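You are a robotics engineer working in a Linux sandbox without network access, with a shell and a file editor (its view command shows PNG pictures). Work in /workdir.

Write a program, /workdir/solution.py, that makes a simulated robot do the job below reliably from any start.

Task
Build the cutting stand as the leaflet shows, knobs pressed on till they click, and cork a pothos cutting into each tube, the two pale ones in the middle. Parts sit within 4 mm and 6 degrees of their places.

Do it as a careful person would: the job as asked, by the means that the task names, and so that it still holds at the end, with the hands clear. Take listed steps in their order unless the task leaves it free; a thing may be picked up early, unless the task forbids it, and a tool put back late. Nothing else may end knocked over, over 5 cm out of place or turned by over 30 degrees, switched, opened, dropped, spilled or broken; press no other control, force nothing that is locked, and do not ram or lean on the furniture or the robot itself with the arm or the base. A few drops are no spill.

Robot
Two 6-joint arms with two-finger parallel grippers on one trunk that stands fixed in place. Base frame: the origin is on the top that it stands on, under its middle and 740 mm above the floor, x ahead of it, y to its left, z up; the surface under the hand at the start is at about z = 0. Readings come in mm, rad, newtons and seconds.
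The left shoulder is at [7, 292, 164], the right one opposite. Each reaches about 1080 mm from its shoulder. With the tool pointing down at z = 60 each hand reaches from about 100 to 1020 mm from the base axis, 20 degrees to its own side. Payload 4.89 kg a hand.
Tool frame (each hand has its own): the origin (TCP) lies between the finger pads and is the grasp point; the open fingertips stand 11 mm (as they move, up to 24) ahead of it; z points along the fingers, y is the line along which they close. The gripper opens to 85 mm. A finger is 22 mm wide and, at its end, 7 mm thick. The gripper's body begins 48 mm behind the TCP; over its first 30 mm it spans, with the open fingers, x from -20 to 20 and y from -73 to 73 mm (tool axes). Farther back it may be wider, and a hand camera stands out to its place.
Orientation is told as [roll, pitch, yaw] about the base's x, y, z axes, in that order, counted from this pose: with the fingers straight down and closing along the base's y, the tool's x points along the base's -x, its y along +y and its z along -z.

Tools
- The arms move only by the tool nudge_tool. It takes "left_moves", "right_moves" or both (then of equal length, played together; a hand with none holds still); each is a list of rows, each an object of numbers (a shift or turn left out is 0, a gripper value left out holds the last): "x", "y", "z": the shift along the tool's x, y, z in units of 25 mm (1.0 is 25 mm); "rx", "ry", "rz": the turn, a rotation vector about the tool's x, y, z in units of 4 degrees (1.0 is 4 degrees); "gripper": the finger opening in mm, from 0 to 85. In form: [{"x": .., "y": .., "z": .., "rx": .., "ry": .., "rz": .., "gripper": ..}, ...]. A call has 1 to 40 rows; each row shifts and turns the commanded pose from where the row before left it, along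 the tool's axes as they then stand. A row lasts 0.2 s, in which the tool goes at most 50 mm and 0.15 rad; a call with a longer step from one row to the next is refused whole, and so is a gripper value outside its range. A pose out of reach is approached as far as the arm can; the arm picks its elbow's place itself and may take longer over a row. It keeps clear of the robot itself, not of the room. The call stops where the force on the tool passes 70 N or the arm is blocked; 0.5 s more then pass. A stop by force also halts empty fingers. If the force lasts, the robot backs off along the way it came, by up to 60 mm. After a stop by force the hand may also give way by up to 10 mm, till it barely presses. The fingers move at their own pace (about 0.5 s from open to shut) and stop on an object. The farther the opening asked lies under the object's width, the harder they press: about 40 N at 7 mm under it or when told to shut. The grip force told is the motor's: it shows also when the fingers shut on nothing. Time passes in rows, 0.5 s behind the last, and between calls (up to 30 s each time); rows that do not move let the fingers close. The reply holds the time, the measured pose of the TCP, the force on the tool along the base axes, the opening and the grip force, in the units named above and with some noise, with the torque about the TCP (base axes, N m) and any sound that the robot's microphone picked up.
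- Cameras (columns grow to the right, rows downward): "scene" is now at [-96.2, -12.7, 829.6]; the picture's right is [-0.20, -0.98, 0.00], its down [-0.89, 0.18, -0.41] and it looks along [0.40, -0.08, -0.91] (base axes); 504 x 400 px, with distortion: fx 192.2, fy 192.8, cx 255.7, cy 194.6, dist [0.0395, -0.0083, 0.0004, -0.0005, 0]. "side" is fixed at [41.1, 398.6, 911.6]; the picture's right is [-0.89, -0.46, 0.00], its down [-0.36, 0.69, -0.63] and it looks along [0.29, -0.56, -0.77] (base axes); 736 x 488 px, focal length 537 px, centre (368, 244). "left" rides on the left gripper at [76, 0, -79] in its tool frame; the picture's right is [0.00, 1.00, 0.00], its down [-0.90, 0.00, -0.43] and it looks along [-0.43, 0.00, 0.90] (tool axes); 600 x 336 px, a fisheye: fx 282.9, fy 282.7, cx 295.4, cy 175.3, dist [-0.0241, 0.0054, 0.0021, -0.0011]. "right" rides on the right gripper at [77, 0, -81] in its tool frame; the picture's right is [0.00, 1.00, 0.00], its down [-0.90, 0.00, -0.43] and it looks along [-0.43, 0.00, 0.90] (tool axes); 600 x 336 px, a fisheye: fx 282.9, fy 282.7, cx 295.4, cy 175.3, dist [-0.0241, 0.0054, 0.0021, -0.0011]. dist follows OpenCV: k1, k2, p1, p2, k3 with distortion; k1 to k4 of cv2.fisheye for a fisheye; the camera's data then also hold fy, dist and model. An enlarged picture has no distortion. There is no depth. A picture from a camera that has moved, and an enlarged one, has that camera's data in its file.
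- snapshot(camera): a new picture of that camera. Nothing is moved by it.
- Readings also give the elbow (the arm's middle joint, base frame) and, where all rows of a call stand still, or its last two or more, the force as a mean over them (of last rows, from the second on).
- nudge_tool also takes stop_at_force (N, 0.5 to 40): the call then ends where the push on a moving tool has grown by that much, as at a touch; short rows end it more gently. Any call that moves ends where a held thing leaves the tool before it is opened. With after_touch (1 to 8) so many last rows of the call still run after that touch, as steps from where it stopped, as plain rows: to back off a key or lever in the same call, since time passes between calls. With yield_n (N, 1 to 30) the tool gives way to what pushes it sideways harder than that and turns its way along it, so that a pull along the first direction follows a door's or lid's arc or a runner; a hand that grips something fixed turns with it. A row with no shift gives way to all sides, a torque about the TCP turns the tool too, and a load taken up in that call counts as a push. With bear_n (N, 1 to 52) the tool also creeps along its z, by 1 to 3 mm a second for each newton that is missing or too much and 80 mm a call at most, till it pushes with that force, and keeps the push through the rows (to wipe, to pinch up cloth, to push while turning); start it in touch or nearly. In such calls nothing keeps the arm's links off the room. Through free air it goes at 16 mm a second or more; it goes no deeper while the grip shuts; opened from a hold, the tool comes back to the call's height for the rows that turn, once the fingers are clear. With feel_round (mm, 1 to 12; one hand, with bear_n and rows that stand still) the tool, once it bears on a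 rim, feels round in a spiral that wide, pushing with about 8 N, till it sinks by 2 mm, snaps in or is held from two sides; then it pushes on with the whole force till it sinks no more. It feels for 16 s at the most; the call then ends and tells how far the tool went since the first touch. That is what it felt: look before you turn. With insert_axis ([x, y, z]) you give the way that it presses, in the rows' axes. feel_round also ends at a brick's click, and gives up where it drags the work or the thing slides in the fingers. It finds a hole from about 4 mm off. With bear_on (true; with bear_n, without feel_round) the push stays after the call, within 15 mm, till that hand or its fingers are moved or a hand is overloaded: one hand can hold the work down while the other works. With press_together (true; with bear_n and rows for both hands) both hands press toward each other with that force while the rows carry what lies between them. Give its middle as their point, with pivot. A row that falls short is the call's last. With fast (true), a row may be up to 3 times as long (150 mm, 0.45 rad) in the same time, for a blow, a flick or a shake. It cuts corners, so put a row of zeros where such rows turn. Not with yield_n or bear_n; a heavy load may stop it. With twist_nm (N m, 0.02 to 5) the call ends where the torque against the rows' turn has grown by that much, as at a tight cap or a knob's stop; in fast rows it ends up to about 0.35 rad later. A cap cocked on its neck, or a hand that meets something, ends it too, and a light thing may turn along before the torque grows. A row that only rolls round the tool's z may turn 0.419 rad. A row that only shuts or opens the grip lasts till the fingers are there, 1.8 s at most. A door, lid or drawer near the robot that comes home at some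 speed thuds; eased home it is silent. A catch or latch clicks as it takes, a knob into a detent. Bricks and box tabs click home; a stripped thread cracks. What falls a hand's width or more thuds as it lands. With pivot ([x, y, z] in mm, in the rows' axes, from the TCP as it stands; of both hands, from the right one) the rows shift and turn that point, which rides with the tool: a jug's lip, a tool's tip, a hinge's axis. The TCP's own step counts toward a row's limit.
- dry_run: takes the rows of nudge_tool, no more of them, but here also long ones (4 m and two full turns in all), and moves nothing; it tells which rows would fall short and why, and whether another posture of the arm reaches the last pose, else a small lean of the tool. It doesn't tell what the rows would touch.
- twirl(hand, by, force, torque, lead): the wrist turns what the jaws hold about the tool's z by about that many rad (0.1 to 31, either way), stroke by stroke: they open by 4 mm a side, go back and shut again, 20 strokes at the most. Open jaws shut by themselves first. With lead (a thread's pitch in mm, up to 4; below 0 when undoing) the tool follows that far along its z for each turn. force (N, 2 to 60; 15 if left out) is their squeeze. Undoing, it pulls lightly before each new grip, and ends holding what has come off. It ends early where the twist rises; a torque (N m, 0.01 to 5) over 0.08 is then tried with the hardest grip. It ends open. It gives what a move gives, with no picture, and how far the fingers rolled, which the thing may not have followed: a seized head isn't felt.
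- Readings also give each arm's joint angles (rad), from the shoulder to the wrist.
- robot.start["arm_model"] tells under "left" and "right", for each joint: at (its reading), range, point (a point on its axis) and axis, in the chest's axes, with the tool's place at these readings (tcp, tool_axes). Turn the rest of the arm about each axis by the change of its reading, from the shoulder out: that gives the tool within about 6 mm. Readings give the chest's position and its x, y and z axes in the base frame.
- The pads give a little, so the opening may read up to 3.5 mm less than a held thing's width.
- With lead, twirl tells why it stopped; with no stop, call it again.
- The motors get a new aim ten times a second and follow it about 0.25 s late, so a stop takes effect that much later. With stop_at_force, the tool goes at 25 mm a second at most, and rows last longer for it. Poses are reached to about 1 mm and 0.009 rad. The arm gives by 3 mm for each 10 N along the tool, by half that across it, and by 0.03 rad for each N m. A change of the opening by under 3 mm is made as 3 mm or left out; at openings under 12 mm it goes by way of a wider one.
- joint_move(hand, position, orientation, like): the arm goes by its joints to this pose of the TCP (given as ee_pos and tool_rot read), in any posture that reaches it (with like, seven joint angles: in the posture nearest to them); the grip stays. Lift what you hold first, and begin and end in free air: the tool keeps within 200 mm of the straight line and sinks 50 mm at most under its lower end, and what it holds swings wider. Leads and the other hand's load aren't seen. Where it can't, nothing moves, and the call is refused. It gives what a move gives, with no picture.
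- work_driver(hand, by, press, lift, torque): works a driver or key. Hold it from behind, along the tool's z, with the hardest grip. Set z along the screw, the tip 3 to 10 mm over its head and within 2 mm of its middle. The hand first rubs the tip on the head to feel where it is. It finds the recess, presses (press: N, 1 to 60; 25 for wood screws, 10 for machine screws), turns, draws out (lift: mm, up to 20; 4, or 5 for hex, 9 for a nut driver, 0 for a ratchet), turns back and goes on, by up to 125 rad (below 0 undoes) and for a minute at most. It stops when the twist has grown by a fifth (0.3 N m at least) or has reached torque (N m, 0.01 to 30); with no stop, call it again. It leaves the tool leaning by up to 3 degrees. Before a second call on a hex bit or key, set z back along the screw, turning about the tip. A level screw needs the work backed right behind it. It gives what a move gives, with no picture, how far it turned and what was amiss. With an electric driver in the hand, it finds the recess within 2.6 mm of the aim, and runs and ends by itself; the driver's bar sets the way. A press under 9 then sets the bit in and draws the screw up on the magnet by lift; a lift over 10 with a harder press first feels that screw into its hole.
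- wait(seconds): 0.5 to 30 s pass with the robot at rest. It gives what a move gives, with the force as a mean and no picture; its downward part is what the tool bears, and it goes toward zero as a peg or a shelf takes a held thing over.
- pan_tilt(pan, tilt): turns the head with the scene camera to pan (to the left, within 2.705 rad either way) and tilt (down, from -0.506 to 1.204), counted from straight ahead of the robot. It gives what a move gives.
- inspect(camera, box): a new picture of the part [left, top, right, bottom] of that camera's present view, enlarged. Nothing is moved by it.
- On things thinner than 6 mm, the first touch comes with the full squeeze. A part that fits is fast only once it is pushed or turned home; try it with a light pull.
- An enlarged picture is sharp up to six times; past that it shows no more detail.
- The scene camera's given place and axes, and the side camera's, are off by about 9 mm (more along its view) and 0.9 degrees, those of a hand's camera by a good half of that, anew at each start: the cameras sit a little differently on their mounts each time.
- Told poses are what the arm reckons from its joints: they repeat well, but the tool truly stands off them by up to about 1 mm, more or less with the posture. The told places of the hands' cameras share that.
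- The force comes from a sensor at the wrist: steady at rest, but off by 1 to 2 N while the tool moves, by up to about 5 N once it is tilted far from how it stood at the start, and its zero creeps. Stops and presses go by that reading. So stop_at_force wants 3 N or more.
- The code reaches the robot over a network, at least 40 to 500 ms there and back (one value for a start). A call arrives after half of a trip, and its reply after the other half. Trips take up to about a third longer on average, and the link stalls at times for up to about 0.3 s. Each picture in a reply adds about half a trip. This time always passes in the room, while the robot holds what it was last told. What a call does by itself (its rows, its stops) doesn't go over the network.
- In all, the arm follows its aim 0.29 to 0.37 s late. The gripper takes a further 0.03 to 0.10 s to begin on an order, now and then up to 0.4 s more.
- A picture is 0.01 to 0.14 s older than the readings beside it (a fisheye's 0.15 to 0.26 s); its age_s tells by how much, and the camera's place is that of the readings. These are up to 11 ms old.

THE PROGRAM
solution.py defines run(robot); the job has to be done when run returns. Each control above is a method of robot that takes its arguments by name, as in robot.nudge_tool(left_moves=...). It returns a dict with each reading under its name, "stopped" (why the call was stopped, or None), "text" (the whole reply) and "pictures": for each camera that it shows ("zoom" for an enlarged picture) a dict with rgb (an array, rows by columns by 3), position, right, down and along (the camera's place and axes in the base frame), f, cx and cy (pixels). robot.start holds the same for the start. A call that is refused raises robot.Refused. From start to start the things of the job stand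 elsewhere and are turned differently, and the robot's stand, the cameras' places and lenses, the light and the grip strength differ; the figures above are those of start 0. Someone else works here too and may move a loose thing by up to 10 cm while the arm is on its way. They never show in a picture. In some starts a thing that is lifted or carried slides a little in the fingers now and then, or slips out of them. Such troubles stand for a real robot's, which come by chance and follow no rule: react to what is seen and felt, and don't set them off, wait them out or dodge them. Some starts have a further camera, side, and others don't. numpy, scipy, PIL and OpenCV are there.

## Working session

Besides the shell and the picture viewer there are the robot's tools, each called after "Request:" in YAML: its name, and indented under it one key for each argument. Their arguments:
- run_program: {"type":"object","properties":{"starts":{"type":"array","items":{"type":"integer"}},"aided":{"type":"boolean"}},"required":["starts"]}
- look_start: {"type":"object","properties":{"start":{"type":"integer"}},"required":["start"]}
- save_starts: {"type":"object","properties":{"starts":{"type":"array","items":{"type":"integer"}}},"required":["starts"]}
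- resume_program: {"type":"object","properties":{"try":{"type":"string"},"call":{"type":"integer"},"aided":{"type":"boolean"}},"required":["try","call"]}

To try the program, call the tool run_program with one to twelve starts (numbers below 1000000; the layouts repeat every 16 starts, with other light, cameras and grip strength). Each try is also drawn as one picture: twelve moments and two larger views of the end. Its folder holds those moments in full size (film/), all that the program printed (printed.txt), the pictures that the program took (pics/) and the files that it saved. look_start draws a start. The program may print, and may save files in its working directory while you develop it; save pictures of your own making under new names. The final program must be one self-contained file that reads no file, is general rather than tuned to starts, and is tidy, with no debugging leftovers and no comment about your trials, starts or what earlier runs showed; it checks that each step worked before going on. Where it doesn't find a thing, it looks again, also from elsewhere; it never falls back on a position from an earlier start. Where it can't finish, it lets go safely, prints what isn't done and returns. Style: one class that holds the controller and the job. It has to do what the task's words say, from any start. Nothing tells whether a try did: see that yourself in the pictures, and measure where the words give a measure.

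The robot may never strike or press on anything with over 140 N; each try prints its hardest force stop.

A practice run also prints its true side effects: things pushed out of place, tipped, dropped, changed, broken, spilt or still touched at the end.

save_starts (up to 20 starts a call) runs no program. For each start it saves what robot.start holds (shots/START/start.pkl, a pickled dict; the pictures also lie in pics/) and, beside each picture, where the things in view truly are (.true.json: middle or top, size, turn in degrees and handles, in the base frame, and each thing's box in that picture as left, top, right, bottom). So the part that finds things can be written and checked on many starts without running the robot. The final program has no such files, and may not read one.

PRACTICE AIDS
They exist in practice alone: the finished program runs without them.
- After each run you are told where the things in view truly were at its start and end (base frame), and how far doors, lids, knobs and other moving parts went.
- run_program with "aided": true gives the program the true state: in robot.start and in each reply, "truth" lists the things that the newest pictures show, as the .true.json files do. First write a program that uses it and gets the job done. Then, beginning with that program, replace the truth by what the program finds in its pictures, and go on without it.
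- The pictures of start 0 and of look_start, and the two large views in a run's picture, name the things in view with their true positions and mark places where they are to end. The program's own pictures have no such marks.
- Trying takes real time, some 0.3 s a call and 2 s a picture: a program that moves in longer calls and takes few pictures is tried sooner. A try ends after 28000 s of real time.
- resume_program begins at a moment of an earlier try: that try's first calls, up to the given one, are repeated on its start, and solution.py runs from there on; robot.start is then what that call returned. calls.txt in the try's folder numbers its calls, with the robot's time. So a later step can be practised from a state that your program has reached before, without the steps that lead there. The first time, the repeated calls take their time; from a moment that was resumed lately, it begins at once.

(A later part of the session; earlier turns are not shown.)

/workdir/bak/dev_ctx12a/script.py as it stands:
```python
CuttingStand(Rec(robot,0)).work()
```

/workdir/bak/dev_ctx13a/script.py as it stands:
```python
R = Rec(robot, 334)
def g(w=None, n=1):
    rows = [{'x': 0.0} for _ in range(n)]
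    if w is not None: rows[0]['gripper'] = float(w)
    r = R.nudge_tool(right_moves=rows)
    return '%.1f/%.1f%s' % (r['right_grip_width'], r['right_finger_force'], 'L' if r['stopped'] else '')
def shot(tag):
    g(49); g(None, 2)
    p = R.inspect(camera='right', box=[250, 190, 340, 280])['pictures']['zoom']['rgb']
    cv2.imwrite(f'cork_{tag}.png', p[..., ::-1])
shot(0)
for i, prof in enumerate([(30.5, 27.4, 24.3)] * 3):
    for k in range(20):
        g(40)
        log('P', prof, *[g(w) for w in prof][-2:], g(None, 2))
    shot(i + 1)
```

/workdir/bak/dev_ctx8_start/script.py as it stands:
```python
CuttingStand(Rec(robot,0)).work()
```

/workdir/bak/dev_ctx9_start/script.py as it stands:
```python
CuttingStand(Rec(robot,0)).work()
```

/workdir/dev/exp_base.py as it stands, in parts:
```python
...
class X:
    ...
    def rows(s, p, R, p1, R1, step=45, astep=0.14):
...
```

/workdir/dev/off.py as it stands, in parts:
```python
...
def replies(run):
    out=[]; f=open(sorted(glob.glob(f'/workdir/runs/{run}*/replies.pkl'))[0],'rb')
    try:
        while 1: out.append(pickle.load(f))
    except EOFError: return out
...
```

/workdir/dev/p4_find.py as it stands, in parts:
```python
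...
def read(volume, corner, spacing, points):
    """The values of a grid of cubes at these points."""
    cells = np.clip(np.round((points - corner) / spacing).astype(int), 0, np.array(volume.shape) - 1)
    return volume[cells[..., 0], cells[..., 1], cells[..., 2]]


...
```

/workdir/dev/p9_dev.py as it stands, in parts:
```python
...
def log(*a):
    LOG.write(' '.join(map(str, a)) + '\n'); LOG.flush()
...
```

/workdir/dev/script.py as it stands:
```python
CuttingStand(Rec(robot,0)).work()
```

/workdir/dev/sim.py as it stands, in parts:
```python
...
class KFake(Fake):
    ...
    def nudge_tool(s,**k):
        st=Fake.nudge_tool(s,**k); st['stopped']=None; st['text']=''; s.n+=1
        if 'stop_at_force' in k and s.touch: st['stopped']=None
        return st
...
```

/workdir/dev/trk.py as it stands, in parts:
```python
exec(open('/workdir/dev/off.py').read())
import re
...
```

```bash
cd /workdir && cat > /tmp/a.py <<'EOF'
exec(open('/workdir/dev/off.py').read())
R=replies('058_start73')
last={}
for n,name,k,r in R:
    for t in r.get('truth',[]):
        if 'pothos' in t['name'] and n in (1,2,3,4,5,6,7,8,9,10,11,12,13,14,15,16,17,18,19,20,21,22,23,24,25,26,341,358,360,362,369,390,392,402,445,444,443,442,441,440):
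            key=json.dumps({a:b for a,b in t.items() if a not in('box','box_px')})
            if key not in last: last[key]=1; print(n,key[:300])
EOF
python /tmp/a.py; for r in 050 051 052 053 054; do echo == $r; tail -30 runs/${r}_start79/log.txt | cut -c1-200 | tail -22; done
```

```text
1 {"name": "dark pothos cutting", "centre": [296.0, -382.0, 14.0], "size": [61.0, 39.0, 189.0], "yaw": -85.0, "tilt": 83, "foot_top_z": [-34.0, 62.0]}
1 {"name": "pale pothos cutting", "centre": [275.0, -257.0, 101.0], "size": [50.0, 53.0, 179.0], "yaw": 179.0, "tilt": 0, "foot_top_z": [12.0, 191.0]}
1 {"name": "pale pothos cutting", "centre": [395.0, -347.0, 12.0], "size": [50.0, 53.0, 179.0], "yaw": -103.0, "tilt": 84, "foot_top_z": [-30.0, 54.0]}
1 {"name": "dark pothos cutting", "centre": [387.0, -408.0, 14.0], "size": [61.0, 39.0, 189.0], "yaw": 61.0, "tilt": 84, "foot_top_z": [-32.0, 59.0]}
341 {"name": "dark pothos cutting", "centre": [333.0, 82.0, 159.0], "size": [61.0, 39.0, 189.0], "yaw": -127.0, "tilt": 0, "foot_top_z": [65.0, 254.0]}
341 {"name": "dark pothos cutting", "centre": [389.0, -405.0, 14.0], "size": [61.0, 39.0, 189.0], "yaw": 59.0, "tilt": 84, "foot_top_z": [-32.0, 59.0]}
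358 {"name": "pale pothos cutting", "centre": [332.0, 22.0, 258.0], "size": [50.0, 53.0, 179.0], "yaw": 62.0, "tilt": 1, "foot_top_z": [168.0, 348.0]}
369 {"name": "pale pothos cutting", "centre": [331.0, 22.0, 154.0], "size": [50.0, 53.0, 179.0], "yaw": 62.0, "tilt": 0, "foot_top_z": [65.0, 244.0]}
390 {"name": "pale pothos cutting", "centre": [320.0, -45.0, 256.0], "size": [50.0, 53.0, 179.0], "yaw": 147.0, "tilt": 1, "foot_top_z": [166.0, 345.0]}
402 {"name": "pale pothos cutting", "centre": [320.0, -46.0, 154.0], "size": [50.0, 53.0, 179.0], "yaw": 147.0, "tilt": 0, "foot_top_z": [65.0, 244.0]}
440 {"name": "dark pothos cutting", "centre": [323.0, -114.0, 159.0], "size": [61.0, 39.0, 189.0], "yaw": -105.0, "tilt": 0, "foot_top_z": [65.0, 254.0]}
== 050
real 0 cpu 1 peakMB 93
== 051
real 0 cpu 1 peakMB 93
== 052
real 0 cpu 1 peakMB 93
== 053
real 0 cpu 0 peakMB 94
== 054
   #360 r 1 {} [65.1, -188.8, 30.2] F [0.5, 1.4, 0.4] w 23.9 0.5 
P (33, 30, 26.8, 23.5) 26.8/0.1 23.9/0.5 23.9/0.4 23.9/0.3
   #363 r 1 {} [65.1, -188.8, 30.2] F [0.6, 1.3, 0.4] w 40.1 0.1 
   #364 r 1 {} [65.1, -188.8, 30.2] F [0.5, 1.3, 0.3] w 32.9 0.1 
   #365 r 1 {} [65.1, -188.8, 30.2] F [0.7, 1.3, 0.3] w 30.0 0.0 
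   #366 r 1 {} [65.1, -188.8, 30.1] F [0.6, 1.3, 0.4] w 26.8 0.1 
   #367 r 1 {} [65.1, -188.8, 30.1] F [0.5, 1.3, 0.4] w 23.9 0.5 
P (33, 30, 26.8, 23.5) 26.8/0.1 23.9/0.5 23.9/0.7 23.9/0.4
   #370 r 1 {} [65.1, -188.8, 30.1] F [0.6, 1.3, 0.4] w 40.1 0.0 
   #371 r 1 {} [65.1, -188.8, 30.1] F [0.6, 1.5, 0.4] w 32.9 0.1 
   #372 r 1 {} [65.1, -188.8, 30.1] F [0.7, 1.1, 0.4] w 30.0 0.0 
   #373 r 1 {} [65.1, -188.7, 30.0] F [0.8, 1.1, 0.4] w 26.8 0.0 
   #374 r 1 {} [65.1, -188.7, 30.0] F [0.6, 1.6, 0.2] w 23.9 0.5 
P (33, 30, 26.8, 23.5) 26.8/0.0 23.9/0.5 23.9/0.5 23.9/0.7
   #377 r 1 {} [65.1, -188.7, 30.0] F [0.7, 1.7, 0.5] w 40.1 0.2 
   #378 r 1 {} [65.2, -188.7, 30.0] F [0.7, 1.8, 0.3] w 33.2 0.1 
   #379 r 1 {} [65.2, -188.7, 30.9] F [0.7, 1.2, -0.1] w 30.0 0.0 
   #380 r 1 {} [65.2, -188.7, 30.9] F [0.7, 1.2, 0.0] w 27.2 0.2 
   #381 r 1 {} [65.2, -188.7, 30.9] F [0.7, 1.4, 0.0] w 23.6 0.8 
P (33, 30, 26.8, 23.5) 27.2/0.2 23.6/0.8 23.6/1.1 23.6/0.7
   #384 r 1 {} [65.2, -188.7, 30.9] F [0.8, 1.3, -0.1] w 49.2 0.0 
real 316 cpu 1 peakMB 94
```

```bash
cd /workdir && for r in 050 051 052 053 054; do echo == $r; ls runs/${r}_start79 | tr '\n' ' '; echo; cat runs/${r}_start79/printed.txt | head -5; done; grep "^P" runs/054_start79/log.txt; grep -c . runs/054_start79/log.txt; grep "left the tool" runs/054_start79/log.txt | cut -c1-150; ls runs/050_start79/pics | head; grep -rl -i "dent" runs/05[0-4]*/ --include=*.txt --include=*.json | head
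```

```text
== 050
calls.txt film film.png log.txt pics printed.txt solution.py 
== 051
calls.txt film film.png log.txt pics printed.txt solution.py 
== 052
calls.txt film film.png log.txt printed.txt solution.py 
== 053
calls.txt film film.png log.txt printed.txt solution.py 
== 054
calls.txt cork_0.png cork_1.png cork_2.png cork_3.png cork_4.png cork_5.png cork_6.png cork_7.png film film.png log.txt pics printed.txt replies.pkl solution.py 
P (32, 29, 26) 29.3/0.1 26.4/0.6 26.4/0.4 26.4/0.1
P (32, 29, 26) 29.3/0.1 26.4/0.9 26.4/0.7 26.4/0.1
P (32, 29, 26) 29.3/0.2 26.8/0.5 26.4/0.1 26.4/0.3
P (32, 29, 26) 29.6/0.0 26.8/0.3 26.8/0.6 26.8/0.3
P (32, 29, 26) 29.6/0.0 26.8/0.8 26.8/0.0 26.8/0.3
P (32, 29, 26) 28.9/0.0 26.0/0.6 26.0/0.7 26.0/0.4
P (32, 29, 26) 28.9/0.1 26.0/0.6 26.0/0.4 26.0/0.1
P (31.5, 28.5, 25.5) 28.9/0.0 26.0/0.6 26.0/0.1 26.0/0.3
P (31.5, 28.5, 25.5) 27.9/0.1 25.6/1.3 25.6/1.5 25.6/1.3
P (31.5, 28.5, 25.5) 28.3/0.1 25.6/1.3 25.6/0.7 25.6/1.2
P (31.5, 28.5, 25.5) 28.3/0.1 26.0/0.8 26.0/0.9 26.0/0.7
P (31.5, 28.5, 25.5) 28.9/0.1 26.0/1.0 26.0/0.7 26.0/0.1
P (31.5, 28.5, 25.5) 28.9/0.1 26.0/0.3 26.0/0.0 26.0/0.3
P (31.5, 28.5, 25.5) 28.9/0.0 26.0/1.2 26.0/0.1 26.0/0.5
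P (31, 28, 25) 27.9/0.0 25.3/0.9L 25.3/0.7 25.3/0.1
P (31, 28, 25) 28.3/0.0 25.6/0.2 25.6/0.6 25.6/0.4
P (31, 28, 25) 28.3/0.1 24.9/0.0L 24.9/0.4 24.9/0.5
P (31, 28, 25) 27.6/0.1 24.9/0.2 24.9/1.1 24.9/0.7
P (31, 28, 25) 27.9/0.0 25.3/0.1 25.3/0.0 25.3/0.5
P (31, 28, 25) 27.9/0.0 25.3/0.4 25.3/0.3 25.3/0.5
P (31, 28, 25) 27.9/0.0 25.3/0.4 25.3/0.3 25.3/0.6
P (30.5, 27.5, 24.5) 27.2/0.0 24.3/0.7 24.3/0.8 24.3/0.7
P (30.5, 27.5, 24.5) 27.2/0.0 24.9/0.6 24.9/0.4 24.9/0.3
P (30.5, 27.5, 24.5) 27.6/0.1 24.9/0.5 24.9/0.9 24.9/0.9
P (30.5, 27.5, 24.5) 27.6/0.1 24.9/0.3 24.9/0.6 24.9/0.4
P (30.5, 27.5, 24.5) 27.6/0.0 24.9/0.2 24.9/1.1 24.9/0.9
P (30.5, 27.5, 24.5) 27.9/0.1 25.3/0.6 24.9/0.0 24.9/0.2
P (30.5, 27.5, 24.5) 27.9/0.0 25.3/0.1 25.3/0.3 25.3/0.2
P (32.5, 29, 24.5) 29.3/0.0 24.3/0.9 24.3/0.9 24.3/0.5
P (32.5, 29, 24.5) 29.3/0.0 24.3/1.1 24.3/0.6 24.3/0.5
P (32.5, 29, 24.5) 29.3/0.0 24.9/0.5 24.9/0.7 24.9/0.4
P (32.5, 29, 24.5) 29.6/0.1 24.9/0.0 24.9/0.1 24.9/0.3
P (32.5, 29, 24.5) 28.9/0.1 24.9/0.8 24.9/0.5 24.9/0.3
P (32.5, 29, 24.5) 28.9/0.1 25.3/0.6 24.9/0.4 24.9/0.2
P (32.5, 29, 24.5) 28.9/0.0 25.3/0.1 25.3/0.1 25.3/0.5
P (30.2, 27.2, 24.1) 26.8/0.1 24.3/0.6 24.3/1.0 24.3/1.0
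P (30.2, 27.2, 24.1) 27.2/0.0 24.3/0.4 24.3/1.1 24.3/0.7
P (30.2, 27.2, 24.1) 27.2/0.0 24.9/0.3 24.9/0.6 24.9/1.0
P (30.2, 27.2, 24.1) 27.6/0.1 24.9/0.8 24.9/0.3 24.9/0.5
P (30.2, 27.2, 24.1) 27.6/0.1 24.9/0.5 24.9/0.5 24.9/0.3
P (30.2, 27.2, 24.1) 27.6/0.1 23.9/0.7 23.9/0.8 23.9/0.4
P (30.2, 27.2, 24.1) 26.8/0.0 24.3/1.1 24.3/0.7 24.3/0.9
P (33, 30, 26.8, 23.5) 27.2/0.0 23.6/1.1 23.6/1.0 23.6/1.3
P (33, 30, 26.8, 23.5) 26.4/0.0 23.6/0.3L 23.6/1.0 23.6/0.6
P (33, 30, 26.8, 23.5) 26.4/0.1 23.9/0.4 23.9/0.4 23.9/0.5
P (33, 30, 26.8, 23.5) 26.8/0.1 23.9/0.5 23.9/0.4 23.9/0.3
P (33, 30, 26.8, 23.5) 26.8/0.1 23.9/0.5 23.9/0.7 23.9/0.4
P (33, 30, 26.8, 23.5) 26.8/0.0 23.9/0.5 23.9/0.5 23.9/0.7
P (33, 30, 26.8, 23.5) 27.2/0.2 23.6/0.8 23.6/1.1 23.6/0.7
261
   #158 r 1 {} [65.4, -188.7, 30.4] F [0.1, 1.1, 0.4] w 25.3 0.9 stopped in row 1 (right hand): the held thing left the tool; the commanded pose is no
   #170 r 1 {} [65.3, -188.7, 30.7] F [0.0, 1.0, 0.4] w 24.9 0.0 stopped in row 1 (right hand): the held thing left the tool; the commanded pose is no
   #346 r 1 {} [65.1, -188.9, 30.5] F [0.5, 1.3, 0.4] w 23.6 0.3 stopped in row 1 (right hand): the held thing left the tool; the commanded pose is no
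601_zoom.json
601_zoom.png
```

```bash
cd /workdir && cat > /tmp/a.py <<'EOF'
import pickle,glob,numpy as np,sys,os,re
from types import SimpleNamespace
out={}
for f in sorted(glob.glob('runs/0[3-5]*/replies.pkl')):
    run=f.split('/')[1]
    fh=open(f,'rb'); seq=[]
    try:
        while 1:
            n,name,k,r=pickle.load(fh)
            if name=='nudge_tool':
                h='left' if 'left_moves' in k else 'right'; rows=k[h+'_moves']
                seq.append((n,h,len(rows),rows[0].get('gripper'),r[h+'_grip_width'],r[h+'_finger_force'],'left the tool' in (r['stopped'] or ''),r[h+'_ee_pos'],r[h+'_wrist_force'],r['time_s'],r[h+'_tool_rot']))
    except Exception as e: pass
    out[run]=seq
pickle.dump(out,open('/tmp/grips.pkl','wb'))
EOF
time python /tmp/a.py; cat > /tmp/b.py <<'EOF'
import pickle,numpy as np
out=pickle.load(open('/tmp/grips.pkl','rb'))
tot=0;L=0
for run,seq in out.items():
    if run.startswith(('054','035')): continue
    for i,e in enumerate(seq):
        if e[2]==1 and e[3] and 22.5<e[3]<24.6:
            tot+=1
            nxt=[]
            for q in seq[i+1:]:
                if q[1]!=e[1]: continue
                if q[3] is not None and abs(q[3]-e[3])>0.1: break
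                nxt.append(q)
            if e[6]:
                L+=1
                print(run,e[0],e[1][0],'prev %.1f/%.1f'%seq[i-1][4:6],'cmd',e[3],'w %.1f/%.1f'%e[4:6],'then',' '.join('%.1f/%.1f'%q[4:6]+'L'*q[6] for q in nxt[:7]))
print(tot,L)
EOF
python /tmp/b.py
```

```text
031_start0 335 r prev 27.3/0.0 cmd 23.5 w 24.3/3.8 then 23.7/1.3 23.7/1.9 23.7/2.1 23.7/1.4 24.0/3.5 24.0/3.6 23.7/2.0
031_start1 97 r prev 26.9/0.0 cmd 23.5 w 24.3/2.3 then 24.3/2.4 24.3/2.2 24.3/2.2 24.3/2.1
032_start1 169 r prev 26.9/0.5 cmd 23.5 w 25.3/3.7 then 24.3/2.3 24.3/1.7 24.3/2.5 24.3/2.3
032_start1 599 r prev 26.9/0.6 cmd 23.5 w 24.8/1.4 then 24.8/1.6 24.8/1.4 24.8/1.5 24.8/1.5
032_start15 85 r prev 26.8/0.2 cmd 23.5 w 24.4/1.5 then 24.0/1.2 24.0/0.9 24.0/1.4 24.0/1.2
033_start1 97 l prev 26.9/0.6 cmd 23.5 w 24.3/3.3 then 24.0/1.9 24.0/1.9 24.0/2.3 24.0/1.2
033_start1 366 r prev 26.9/0.0 cmd 23.5 w 24.8/3.9 then 24.3/2.7 24.0/2.2 24.0/1.9 24.0/2.4 23.7/22.8
033_start1 395 r prev 26.9/0.8 cmd 23.5 w 24.8/1.4 then 24.3/0.9 24.3/0.6 24.3/1.2 24.3/1.4 24.3/0.6 24.3/3.8
033_start1 527 l prev 26.9/0.1 cmd 23.5 w 24.0/1.8 then 24.0/1.9 24.0/1.4 24.0/1.8 24.0/1.3 24.0/1.6 24.0/2.3
034_start12 296 r prev 27.3/0.1 cmd 23.5 w 24.0/0.9 then 24.0/1.2 24.0/1.3 24.0/1.1 24.0/1.0 24.0/1.1
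034_start12 405 r prev 27.3/0.0 cmd 23.5 w 24.9/3.2 then 23.7/0.8L 23.7/0.9 23.7/1.0 23.7/0.5 23.7/1.0 23.7/0.8 23.7/1.0
034_start12 444 r prev 27.3/0.0 cmd 23.5 w 24.0/1.7 then 24.0/2.4 24.0/2.2 24.0/1.7 24.0/2.5 24.0/1.7
037_start18 306 r prev 26.8/0.2 cmd 23.5 w 25.2/7.6 then 24.8/2.9L 24.4/1.7 24.4/1.6 24.4/1.9 24.4/1.7 24.4/2.0 24.4/1.9
037_start18 375 r prev 26.4/0.4 cmd 23.5 w 25.6/4.5 then 24.8/3.0 24.8/2.0 24.1/0.8L 24.4/1.1 24.1/1.6
037_start18 397 r prev 26.8/0.0 cmd 23.5 w 24.8/2.4 then 24.4/0.9 24.4/1.6 24.4/1.0 24.4/1.0 24.4/1.3 24.4/2.5
037_start25 358 l prev 26.8/0.1 cmd 23.5 w 25.2/4.5 then 24.4/2.0 24.4/1.0 24.0/1.4 24.0/1.2 24.0/1.2 24.0/1.3
037_start25 388 l prev 26.8/0.1 cmd 23.5 w 24.8/3.6 then 24.0/1.4 24.0/1.3 24.0/1.2 24.0/1.5 24.0/1.9 24.0/3.3
037_start25 419 r prev 27.1/0.0 cmd 23.5 w 24.8/3.9 then 24.0/2.3 24.0/1.5 24.0/1.3 24.0/1.6 24.0/2.1 24.0/1.1 24.0/1.7
037_start25 485 r prev 27.1/0.2 cmd 23.5 w 33.1/0.1 then 23.6/2.2 23.6/2.6 23.6/2.8 23.6/2.6 23.6/2.7 23.6/3.1 23.6/2.9
037_start46 308 r prev 26.9/0.1 cmd 23.5 w 25.0/3.4 then 24.3/1.9 24.3/2.3 24.3/2.0 24.3/2.3 24.3/2.0 24.3/2.5
037_start46 339 l prev 26.2/0.0 cmd 23.5 w 24.0/1.8 then 23.7/1.5 23.7/1.6 23.7/1.2 23.7/1.8
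037_start46 539 l prev 26.2/0.1 cmd 23.5 w 25.0/2.9 then 24.3/2.0 24.3/1.8 24.3/1.9 24.3/2.4 24.3/1.5 24.3/1.7 24.3/2.1
038_start23 116 r prev 26.9/0.4 cmd 23.5 w 25.2/4.2 then 24.8/8.0L 24.8/4.2L 24.0/1.8 24.0/1.5 24.0/1.6
038_start26 382 r prev 26.8/0.0 cmd 23.5 w 24.0/1.0 then 24.0/1.8 24.0/1.1 24.0/1.1 24.0/1.5 24.0/1.2 24.5/1.3
040_start35 374 r prev 26.5/0.6 cmd 23.5 w 24.0/0.7 then 24.0/0.8 24.0/0.7 24.0/1.1 24.0/0.7 24.0/0.4 24.0/0.9
042_start39 123 l prev 27.2/0.0 cmd 23.5 w 24.3/0.5 then 24.3/1.1 24.3/1.3 24.3/1.6 24.3/1.2
042_start39 144 l prev 27.2/0.1 cmd 23.5 w 24.3/2.9 then 23.9/2.0 23.9/2.1 23.9/2.0 23.9/2.2 23.9/1.7
042_start40 79 l prev 26.2/0.3 cmd 23.5 w 25.0/2.7 then 24.3/1.5 24.3/1.7 24.3/2.0 24.3/1.5
042_start40 100 l prev 27.2/0.1 cmd 23.5 w 25.0/3.4 then 24.0/1.9 24.0/1.8 24.0/1.5 24.0/2.0
042_start40 398 r prev 27.5/0.3 cmd 23.5 w 24.3/1.4 then 24.3/1.2 24.3/1.1 24.3/1.0 24.3/1.3 24.3/1.3 24.3/1.0
042_start40 459 r prev 26.9/0.4 cmd 23.5 w 25.0/4.5 then 24.0/2.2 24.0/1.7 24.0/1.9 24.0/1.5 24.0/1.5 24.3/1.9
042_start44 289 r prev 26.9/0.1 cmd 23.5 w 24.8/3.8 then 24.5/2.6 24.5/1.7 24.5/2.5 24.5/2.5 24.5/2.1 24.8/17.8
042_start44 319 r prev 27.2/0.2 cmd 23.5 w 23.5/6.4 then 24.1/2.7L 24.1/1.7 24.1/1.3 24.1/1.7 24.1/1.9 24.1/1.6 24.1/2.9
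042_start44 409 r prev 26.5/0.0 cmd 23.5 w 24.8/2.8 then 24.5/1.9 24.1/1.3 24.5/2.0 24.5/1.7 24.5/1.9 24.5/1.9 24.5/1.8
042_start44 470 l prev 27.2/0.2 cmd 23.5 w 24.5/2.6 then 24.5/1.5 24.5/1.5 24.5/1.3 24.5/1.7 24.5/1.2 24.5/1.4
042_start44 501 r prev 26.9/0.0 cmd 23.5 w 24.8/3.2 then 25.2/4.4L 24.5/2.1 24.5/2.5 24.5/2.4 24.5/2.4 24.5/2.4 24.5/2.7
042_start45 474 r prev 27.0/0.0 cmd 23.5 w 24.3/3.0 then 23.9/1.7 23.9/1.0 23.9/1.7 23.9/2.0 23.9/2.0 23.9/1.7
044_start103 94 l prev 26.8/0.1 cmd 23.5 w 24.4/4.7 then 24.1/2.1 24.1/2.2 24.1/2.3 24.1/2.7 24.1/2.2
046_start53 273 r prev 27.3/0.1 cmd 23.5 w 24.8/4.0 then 23.9/1.6 23.9/2.1 23.9/1.9 23.9/2.2 23.9/2.0 23.9/32.9
046_start53 391 r prev 26.9/0.0 cmd 23.5 w 24.8/4.4 then 23.9/1.8 23.9/2.2 23.9/1.5 23.9/1.9 23.9/1.6 23.9/2.0
049_start65 99 l prev 26.9/0.9 cmd 23.5 w 24.4/1.3 then 24.4/1.1 24.4/0.9 24.4/1.0 24.4/1.2
049_start65 388 r prev 26.9/0.2 cmd 23.5 w 25.3/4.9 then 23.9/1.8 23.9/2.2 23.9/1.5 23.9/1.4 23.9/2.0 23.9/1.9
049_start65 487 r prev 26.9/0.6 cmd 23.5 w 23.7/1.2 then 23.7/1.2 23.7/0.7 23.7/0.7 23.7/1.3 23.7/1.5 23.7/1.5
049_start68 77 r prev 27.2/0.2 cmd 23.5 w 24.5/2.8 then 24.1/2.2 24.1/2.0 24.1/2.2 24.1/2.1 24.1/1.6
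049_start68 247 r prev 27.2/0.1 cmd 23.5 w 23.5/1.7 then 23.5/1.1 23.5/1.2 23.5/1.1 23.5/1.4 23.5/0.8
049_start68 379 l prev 27.2/0.0 cmd 23.5 w 25.2/4.8 then 24.1/1.8L 23.5/1.5 23.5/1.3 23.5/1.8 23.5/1.4 23.5/1.9 24.1/3.3
049_start68 413 l prev 26.9/0.1 cmd 23.5 w 24.8/4.0 then 24.1/2.2 23.5/0.9 23.5/0.6 23.5/1.3 23.5/1.1 23.5/0.9
049_start68 479 r prev 26.9/0.1 cmd 23.5 w 24.1/0.9 then 24.1/1.3 24.1/1.3 24.1/1.4 24.1/2.4 24.1/1.0 24.1/1.8
049_start76 295 r prev 27.3/0.0 cmd 23.5 w 24.0/1.0 then 24.0/0.5 24.0/1.1 24.0/1.0 24.0/0.7 24.0/1.2 24.0/1.0 24.0/1.9
049_start76 411 r prev 27.3/0.0 cmd 23.5 w 24.0/2.1 then 24.0/1.9 24.0/1.3 24.0/1.3 24.0/1.5 24.0/2.1 24.0/2.5
049_start79 102 r prev 26.8/0.4 cmd 23.5 w 26.0/0.1 then 23.2/1.3 23.2/0.8 23.2/0.9 23.2/1.2
049_start79 396 r prev 26.8/0.0 cmd 23.5 w 24.9/1.6 then 23.6/1.0L 23.9/1.1 23.9/1.4 23.9/1.3 23.9/1.4 23.9/1.4 23.9/2.5
049_start79 578 r prev 26.8/0.0 cmd 23.5 w 23.9/0.6 then 23.9/1.1 23.9/0.9 23.9/0.4 23.9/1.0 23.9/0.6 23.9/0.8 23.9/1.2
056_start79 496 r prev 27.2/0.0 cmd 24.3 w 24.3/0.0 then 24.3/0.1 24.3/0.3 24.3/0.3
056_start79 2149 r prev 27.2/0.1 cmd 24.3 w 24.3/0.1 then 24.3/0.1 24.3/1.1 24.3/0.2
057_start77 86 l prev 27.6/0.0 cmd 24.3 w 24.8/1.4 then 24.8/1.9 24.8/0.7 24.8/1.8 24.8/1.3 24.8/1.1 24.8/1.6
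057_start79 395 r prev 27.2/0.1 cmd 24.3 w 24.9/0.1 then 24.9/0.8 24.9/0.5 24.9/0.9
057_start79 544 r prev 27.2/0.0 cmd 24.3 w 24.3/3.8 then 25.3/0.7 25.3/1.1 25.3/1.0 25.3/1.4 25.3/1.3 25.3/0.3 25.3/1.2
058_start64 371 r prev 28.1/0.2 cmd 24.3 w 24.8/1.3 then 24.8/0.7 24.8/1.3 24.8/0.5 24.8/1.0 24.8/0.9 24.8/0.7 24.8/1.0
058_start72 85 l prev 27.7/0.1 cmd 24.3 w 25.2/1.2 then 24.8/1.0 24.8/1.8 24.8/1.1 24.8/1.7 24.8/1.4 24.8/1.6 24.8/1.7
058_start73 346 l prev 27.2/0.1 cmd 24.3 w 24.8/0.5 then 24.8/0.5 24.8/0.3 24.8/0.4
058_start73 420 r prev 27.2/0.0 cmd 24.3 w 24.8/2.0 then 24.5/1.1 24.5/1.6 24.5/1.7 24.5/2.2 24.5/1.3 24.5/1.7 24.5/1.4
389 62
real	0m21.304s
user	0m1.985s
sys	0m3.343s
```

```bash
cd /workdir && echo "pass" > dev/script.py && sed -n 340,352p runs/058_start73/calls.txt | cut -c1-150
```

```text
340 802.4 s nudge_tool
341 802.4 s inspect
342 805.4 s nudge_tool
343 806.4 s nudge_tool
344 807.9 s nudge_tool
345 809.4 s nudge_tool
346 810.9 s nudge_tool
347 812.0 s nudge_tool
348 813.0 s nudge_tool
349 814.1 s nudge_tool
350 815.2 s nudge_tool
351 816.1 s nudge_tool
352 817.5 s nudge_tool
```

Request:
resume_program:
  try: "058_start73"
  call: 349
  aided: true

```text
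start 73: the program ran to its end; ended at 814 s after 0 calls; force stops 0; side effects: cs cutting2 broken; cs cutting2 is still touched; picture: runs/059_start73/film.png
truly, at the start (base frame, mm): stand plinth middle [327.0, -16.0, 14.0], turned -93.0 degrees; wooden upright middle [441.0, 92.0, 9.0], turned 87.0 degrees; wooden upright middle [430.0, -99.0, 9.0], turned -90.0 degrees; tube rail middle [180.0, -23.0, 8.0], turned -81.0 degrees; glass tube middle [244.0, 247.0, 79.0], turned 83.0 degrees; glass tube middle [300.0, 239.0, 79.0], turned 83.0 degrees; glass tube middle [355.0, 232.0, 79.0], turned 83.0 degrees; glass tube middle [411.0, 225.0, 79.0], turned 83.0 degrees; dark pothos cutting middle [296.0, -382.0, 14.0], turned -85.0 degrees; pale pothos cutting middle [275.0, -257.0, 101.0], turned 179.0 degrees; pale pothos cutting middle [395.0, -347.0, 12.0], turned -103.0 degrees; dark pothos cutting middle [387.0, -408.0, 14.0], turned 61.0 degrees; brass knob middle [95.0, -108.0, 12.0], turned -138.0 degrees; brass knob middle [97.0, 224.0, 12.0], turned -49.0 degrees; cutting stand leaflet middle [583.0, 6.0, 133.0], turned -91.0 degrees; cutting holder middle [316.0, -257.0, 51.0], turned -90.0 degrees
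truly, at the end (base frame, mm): stand plinth middle [327.0, -16.0, 14.0], turned -93.0 degrees; wooden upright middle [319.0, -171.0, 76.0], turned -93.0 degrees; wooden upright middle [336.0, 139.0, 76.0], turned 87.0 degrees; tube rail middle [328.0, -16.0, 121.0], turned -93.0 degrees; glass tube middle [333.0, 82.0, 83.0], turned 56.0 degrees; glass tube middle [329.0, 18.0, 83.0], turned 56.0 degrees; glass tube middle [324.0, -49.0, 83.0], turned 42.0 degrees; glass tube middle [323.0, -115.0, 83.0], turned 42.0 degrees; dark pothos cutting middle [333.0, 82.0, 159.0], turned -127.0 degrees; pale pothos cutting middle [275.0, -257.0, 101.0], turned 179.0 degrees; pale pothos cutting middle [395.0, -347.0, 11.0], turned -104.0 degrees; dark pothos cutting middle [389.0, -405.0, 14.0], turned 59.0 degrees; brass knob middle [319.0, -171.0, 141.0], turned -171.0 degrees; brass knob middle [336.0, 139.0, 140.0], turned -20.0 degrees; cutting holder middle [316.0, -257.0, 51.0], turned -90.0 degrees; cutting stand leaflet middle [583.0, 6.0, 133.0], turned -91.0 degrees
```

Request:
resume_program:
  try: "058_start73"
  call: 345
  aided: true

```text
start 73: the program ran to its end; ended at 809 s after 0 calls; force stops 0; side effects: cs cutting2 is still touched; picture: runs/060_start73/film.png
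truly, at the start (base frame, mm): stand plinth middle [327.0, -16.0, 14.0], turned -93.0 degrees; wooden upright middle [441.0, 92.0, 9.0], turned 87.0 degrees; wooden upright middle [430.0, -99.0, 9.0], turned -90.0 degrees; tube rail middle [180.0, -23.0, 8.0], turned -81.0 degrees; glass tube middle [244.0, 247.0, 79.0], turned 83.0 degrees; glass tube middle [300.0, 239.0, 79.0], turned 83.0 degrees; glass tube middle [355.0, 232.0, 79.0], turned 83.0 degrees; glass tube middle [411.0, 225.0, 79.0], turned 83.0 degrees; dark pothos cutting middle [296.0, -382.0, 14.0], turned -85.0 degrees; pale pothos cutting middle [275.0, -257.0, 101.0], turned 179.0 degrees; pale pothos cutting middle [395.0, -347.0, 12.0], turned -103.0 degrees; dark pothos cutting middle [387.0, -408.0, 14.0], turned 61.0 degrees; brass knob middle [95.0, -108.0, 12.0], turned -138.0 degrees; brass knob middle [97.0, 224.0, 12.0], turned -49.0 degrees; cutting stand leaflet middle [583.0, 6.0, 133.0], turned -91.0 degrees; cutting holder middle [316.0, -257.0, 51.0], turned -90.0 degrees
truly, at the end (base frame, mm): stand plinth middle [327.0, -16.0, 14.0], turned -93.0 degrees; wooden upright middle [319.0, -171.0, 76.0], turned -93.0 degrees; wooden upright middle [336.0, 139.0, 76.0], turned 87.0 degrees; tube rail middle [328.0, -16.0, 121.0], turned -93.0 degrees; glass tube middle [333.0, 82.0, 83.0], turned 56.0 degrees; glass tube middle [329.0, 18.0, 83.0], turned 56.0 degrees; glass tube middle [324.0, -49.0, 83.0], turned 42.0 degrees; glass tube middle [323.0, -115.0, 83.0], turned 42.0 degrees; dark pothos cutting middle [333.0, 82.0, 159.0], turned -127.0 degrees; pale pothos cutting middle [275.0, -257.0, 101.0], turned 179.0 degrees; pale pothos cutting middle [395.0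, -347.0, 12.0], turned -103.0 degrees; dark pothos cutting middle [389.0, -405.0, 14.0], turned 59.0 degrees; brass knob middle [319.0, -171.0, 141.0], turned -171.0 degrees; brass knob middle [336.0, 139.0, 140.0], turned -20.0 degrees; cutting holder middle [316.0, -257.0, 51.0], turned -90.0 degrees; cutting stand leaflet middle [583.0, 6.0, 133.0], turned -91.0 degrees
```

```bash
cd /workdir && cat > /tmp/b.py <<'EOF'
import pickle,numpy as np,collections
from scipy.spatial.transform import Rotation
out=pickle.load(open('/tmp/grips.pkl','rb'))
rows=[]
for run,seq in out.items():
    if run.startswith(('054','035','056')): continue
    for i,e in enumerate(seq):
        if e[2]==1 and e[3] and 22.5<e[3]<24.6 and 26<seq[i-1][4]<28.5:
            nxt=[]
            for q in seq[i+1:]:
                if q[1]!=e[1]: continue
                if q[3] is not None and abs(q[3]-e[3])>0.1: break
                nxt.append(q)
            f=[q[5] for q in nxt[1:5]]; w=[q[4] for q in nxt[1:5]]
            A=Rotation.from_euler('xyz',e[10]).as_matrix()
            rows.append((run,e[1],e[3],e[7][2],e[6],e[4],e[5],np.median(f) if f else np.nan,np.median(w) if w else np.nan,abs(A[2,1]),seq[i-1][4],seq[i-1][5],e[9]-seq[i-1][9]))
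def st(name,sel):
    r=[x for x in rows if sel(x)]
    if r: print(name,len(r),'L %.2f'%np.mean([x[4] for x in r]),'F0>3: %.2f'%np.mean([x[6]>3 for x in r]),'F %.2f w %.2f'%(np.nanmedian([x[7] for x in r]),np.nanmedian([x[8] for x in r])))
st('holder',lambda x:x[3]>100); st('lying',lambda x:x[3]<100)
st('left',lambda x:x[1]=='left'); st('right',lambda x:x[1]=='right')
for c in (23.5,23.7,24.3): st(c,lambda x:abs(x[2]-c)<.05)
st('level axis',lambda x:x[9]<0.1); st('tilted',lambda x:x[9]>=0.1)
for a,b in ((26,26.7),(26.7,27.1),(27.1,28.5)): st((a,b),lambda x:a<=x[10]<b and x[2]==23.5)
st('touch before',lambda x:x[11]>0.3 and x[2]==23.5); st('no touch',lambda x:x[11]<=0.3 and x[2]==23.5)
for run in sorted({x[0] for x in rows}):
    r=[x for x in rows if x[0]==run]
    print(run,' '.join('%.1f/%.1f%s'%(x[8],x[7],'L'*x[4]) for x in r[:9]))
EOF
python /tmp/b.py 2>/dev/null | cut -c1-130
```

```text
holder 23 L 0.17 F0>3: 0.22 F 1.75 w 24.00
lying 357 L 0.16 F0>3: 0.17 F 1.85 w 24.00
left 115 L 0.16 F0>3: 0.21 F 1.80 w 24.00
right 265 L 0.16 F0>3: 0.16 F 1.90 w 24.00
23.5 253 L 0.21 F0>3: 0.24 F 1.95 w 24.00
23.7 3 L 0.00 F0>3: 0.00 F 1.20 w 24.00
24.3 124 L 0.06 F0>3: 0.04 F 1.38 w 24.80
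level axis 223 L 0.15 F0>3: 0.18 F 1.85 w 24.00
tilted 157 L 0.17 F0>3: 0.16 F 2.00 w 24.00
(26, 26.7) 18 L 0.33 F0>3: 0.33 F 1.82 w 23.85
(26.7, 27.1) 72 L 0.40 F0>3: 0.43 F 2.00 w 24.00
(27.1, 28.5) 163 L 0.11 F0>3: 0.15 F 1.95 w 24.00
touch before 26 L 0.42 F0>3: 0.46 F 1.80 w 24.00
no touch 227 L 0.19 F0>3: 0.22 F 1.95 w 24.00
030_start5 24.2/1.5
031_start0 23.7/2.0L 24.0/1.9 24.0/1.7 24.0/1.8 24.0/1.6
031_start1 24.3/2.2L
031_start2 24.6/2.1 24.6/2.0 24.6/1.8 24.2/2.0 24.6/2.1 24.2/2.0 24.6/2.2
032_start0 23.7/2.3 23.7/2.6 23.7/2.5 23.7/2.4 24.0/2.1 24.0/1.7
032_start1 24.3/2.3L 23.7/2.5 24.8/1.5L 23.7/2.8
032_start15 24.0/2.0 24.0/1.2L 24.0/2.0 24.0/2.0 24.0/1.9 24.9/2.5 24.0/2.2 24.0/2.5
033_start1 24.0/1.9L 24.0/2.1 24.0/2.3L 24.3/0.9L 24.0/1.5L 23.7/3.1
033_start3 24.3/2.2 24.3/2.1 24.0/2.3 24.3/2.7 24.3/1.8
033_start8 23.9/2.7 23.9/2.2 23.9/2.7 23.9/1.9 23.9/3.0 23.9/1.9
034_start12 24.0/2.0 24.0/1.1L 24.0/2.1 23.7/2.4 23.7/0.9L 24.0/2.0L
034_start20 24.0/2.3 24.0/2.5 24.0/2.0 24.0/2.1 24.0/1.7 24.0/2.0
034_start29 24.0/2.0 23.6/2.3 24.0/1.9 24.0/1.3 23.6/1.9 24.0/1.5 24.0/1.5
034_start30 23.9/1.8 23.6/2.3 24.5/1.8 23.9/2.8 23.9/1.5 23.9/1.9 23.9/1.8
036_start29 24.0/1.9 24.0/1.5 24.0/2.0
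037_start18 23.7/1.8 24.4/1.7L 24.1/1.8 24.2/1.4L 24.4/1.1L 24.1/2.0
037_start21 24.1/2.6 24.1/3.0 23.5/2.8 24.1/3.0 24.4/2.1
037_start25 24.0/1.2L 24.0/1.4L 24.0/1.6L 23.6/2.7L
037_start46 24.0/2.1 24.3/2.1L 23.7/1.6L 24.0/1.0 24.0/2.9 22.7/0.1 24.0/3.0 22.4/0.1 24.3/1.9L
038_start22 24.0/1.7 24.0/2.1 24.0/2.2 24.0/2.0 24.0/2.1 23.5/3.0
038_start23 24.0/1.3 24.0/1.7L
038_start26 24.5/2.3 24.0/2.0 24.5/2.7 24.0/1.1L 24.0/2.2 24.5/2.0 24.5/1.9
038_start27 23.9/2.1 23.9/1.9 23.9/2.0 23.9/2.3 23.6/2.7 23.6/3.0 23.9/1.6
040_start32 24.0/2.0 24.0/1.9 24.0/2.0 24.0/1.6 24.0/2.2 24.0/2.0
040_start33 23.9/2.8 24.4/1.7 23.9/2.1 23.9/2.1 23.2/0.0 23.9/1.8 23.9/2.2 24.4/2.1 24.4/2.0
040_start35 24.0/1.6 24.0/2.0 24.0/1.8 24.0/0.7L 24.0/2.4
040_start36 23.9/1.6 24.3/1.9 24.3/2.0 23.9/1.8 23.9/1.9 24.3/1.6
042_start39 24.3/1.3L 23.9/2.0L
042_start40 24.3/1.7L 24.0/1.8L 24.3/1.2L 23.7/2.5 24.0/1.6L 24.0/2.1
042_start44 24.5/2.3L 24.1/1.7L 24.5/2.4 24.5/1.8L 24.5/1.4L 24.5/2.4L
042_start45 24.3/2.0 23.6/2.6 23.6/2.2 23.9/1.7 23.9/2.0 23.9/1.9L
044_start103 24.4/2.6 24.1/2.2L
046_start51 24.0/1.8 24.0/1.7 24.0/1.5 24.0/2.5 24.0/1.6
046_start53 23.9/2.0L 23.1/2.3 23.9/2.0 23.9/2.0 23.9/1.8L
046_start55 23.2/2.5 23.7/2.4 23.9/1.8 23.9/1.6 23.7/2.8 23.9/1.9
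046_start57 23.6/2.0 23.9/2.0 23.9/1.4 23.9/2.2
047_start41 24.1/1.6 24.1/1.6 24.1/1.6 24.1/1.6 24.1/2.2
047_start42 23.9/2.1 23.9/1.8 23.9/1.9 23.5/2.2 23.9/1.9 23.5/2.7 24.4/1.4
047_start43 23.9/1.7 23.9/1.5 23.9/1.9 23.9/1.9 23.6/2.2 23.6/2.1 23.9/1.6
047_start48 24.0/2.7 24.4/1.8 24.4/2.3 23.6/2.4 24.0/2.1 24.4/1.5 23.6/2.3
049_start65 24.4/1.0L 23.9/1.4 23.9/1.8L 23.9/1.8 23.9/1.8 23.7/1.0L
049_start66 24.0/2.1 24.0/1.8 23.5/2.5 23.5/2.5 24.0/2.1 24.0/1.9
049_start68 24.1/2.0L 23.5/1.1L 23.5/1.4L 23.5/1.0L 23.5/0.8 24.1/1.4L 24.5/1.9
049_start70 24.0/1.8 24.0/1.6
049_start76 23.7/2.4 24.0/1.1L 23.7/2.1 23.7/1.9 24.0/1.4L 23.1/2.6
049_start79 24.3/2.8 23.2/0.9L 23.9/1.4L 23.9/2.5 23.6/3.2 23.9/0.8L 23.9/0.2 23.6/1.0
055_start79 nan/nan nan/nan nan/nan nan/nan nan/nan nan/nan nan/nan nan/nan nan/nan
057_start67 24.8/1.3 25.2/1.5 24.8/1.6 24.8/1.4 24.4/2.3
057_start70 24.8/1.1 24.8/1.3 24.8/1.4 24.8/1.2 24.8/1.4 24.8/1.0 24.5/2.2
057_start77 24.4/2.1 24.8/1.2L 24.8/0.9 24.8/0.8 24.0/2.4 24.8/1.4 24.8/1.3
057_start78 24.8/1.5 24.5/2.2 24.5/1.8 24.8/1.5 24.8/1.6 24.8/1.0
057_start79 23.9/2.3 24.9/1.4 24.9/0.7L 23.9/1.2 24.3/2.5 24.9/1.2 25.3/1.2L
058_start64 24.8/1.0 24.5/1.7 24.8/0.9L 24.8/0.8 24.8/1.1 24.8/1.3
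058_start69 24.8/1.8 24.8/1.8 24.8/1.6 24.8/1.4 24.8/1.8
058_start71 24.8/1.2 24.8/1.1 24.8/0.9 23.6/1.4 24.8/1.4 24.8/1.1 24.8/1.0
058_start72 24.8/1.5L 24.5/2.0 24.8/0.4
058_start73 24.6/0.8 23.8/1.9 24.8/0.3L 24.0/0.9 24.0/1.6 24.5/1.6L
058_start81 24.4/2.0 25.0/1.1 24.9/1.9 24.4/2.3 24.4/1.9 24.9/1.5 24.9/1.2 24.9/1.2
```

```bash
cd /workdir && cat > dev/script.py <<'EOF'
rng=np.random.default_rng(1)
def g(w=None,n=1):
    r=robot.nudge_tool(left_moves=[{'gripper':float(w)} if w else {'x':0}]*n)
    return r['left_grip_width'],r['left_finger_force'],'left the tool' in (r['stopped'] or '')
d=27.0; est=[27.0]*3
for it in range(170):
    gap_=rng.choice([0.2,1.5,3,7,20]); sq=2.7
    g(d+gap_+8); g(d+gap_+3.2); b=g(d+gap_)
    a=g(d-sq); h=[g(None,2) for _ in range(3)]
    w=np.mean([x[0] for x in h[1:]]); F=np.mean([x[1] for x in h[1:]])
    est.append(w+F/0.66)
    log('C',it,'d %.1f gap %.1f'%(d,gap_),'pre %.1f/%.1f'%b[:2],' '.join('%.1f/%.1f%s'%(x[0],x[1],'L'*x[2]) for x in [a]+h),'est %.1f'%est[-1])
    d=min(27,float(np.median(est[-5:])))
    if d<21.5: break
g(49)
EOF
```

```text
(no output)
```

Request:
resume_program:
  try: "058_start73"
  call: 345
  aided: false

```text
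start 73: the program ran to its end; ended at 1596 s after 708 calls; force stops 0; side effects: cs cutting2 broken; picture: runs/061_start73/film.png
truly, at the start (base frame, mm): stand plinth middle [327.0, -16.0, 14.0], turned -93.0 degrees; wooden upright middle [441.0, 92.0, 9.0], turned 87.0 degrees; wooden upright middle [430.0, -99.0, 9.0], turned -90.0 degrees; tube rail middle [180.0, -23.0, 8.0], turned -81.0 degrees; glass tube middle [244.0, 247.0, 79.0], turned 83.0 degrees; glass tube middle [300.0, 239.0, 79.0], turned 83.0 degrees; glass tube middle [355.0, 232.0, 79.0], turned 83.0 degrees; glass tube middle [411.0, 225.0, 79.0], turned 83.0 degrees; dark pothos cutting middle [296.0, -382.0, 14.0], turned -85.0 degrees; pale pothos cutting middle [275.0, -257.0, 101.0], turned 179.0 degrees; pale pothos cutting middle [395.0, -347.0, 12.0], turned -103.0 degrees; dark pothos cutting middle [387.0, -408.0, 14.0], turned 61.0 degrees; brass knob middle [95.0, -108.0, 12.0], turned -138.0 degrees; brass knob middle [97.0, 224.0, 12.0], turned -49.0 degrees; cutting stand leaflet middle [583.0, 6.0, 133.0], turned -91.0 degrees; cutting holder middle [316.0, -257.0, 51.0], turned -90.0 degrees
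truly, at the end (base frame, mm): stand plinth middle [327.0, -16.0, 14.0], turned -93.0 degrees; wooden upright middle [319.0, -171.0, 76.0], turned -93.0 degrees; wooden upright middle [336.0, 139.0, 76.0], turned 87.0 degrees; tube rail middle [328.0, -16.0, 121.0], turned -93.0 degrees; glass tube middle [333.0, 82.0, 83.0], turned 56.0 degrees; glass tube middle [329.0, 18.0, 83.0], turned 56.0 degrees; glass tube middle [324.0, -49.0, 83.0], turned 42.0 degrees; glass tube middle [323.0, -115.0, 83.0], turned 42.0 degrees; dark pothos cutting middle [333.0, 82.0, 159.0], turned -127.0 degrees; pale pothos cutting middle [275.0, -257.0, 101.0], turned 179.0 degrees; pale pothos cutting middle [394.0, -343.0, 8.0], turned -106.0 degrees; dark pothos cutting middle [389.0, -405.0, 14.0], turned 61.0 degrees; brass knob middle [319.0, -171.0, 141.0], turned -171.0 degrees; brass knob middle [336.0, 139.0, 140.0], turned -20.0 degrees; cutting holder middle [316.0, -257.0, 51.0], turned -90.0 degrees; cutting stand leaflet middle [583.0, 6.0, 133.0], turned -91.0 degrees
```

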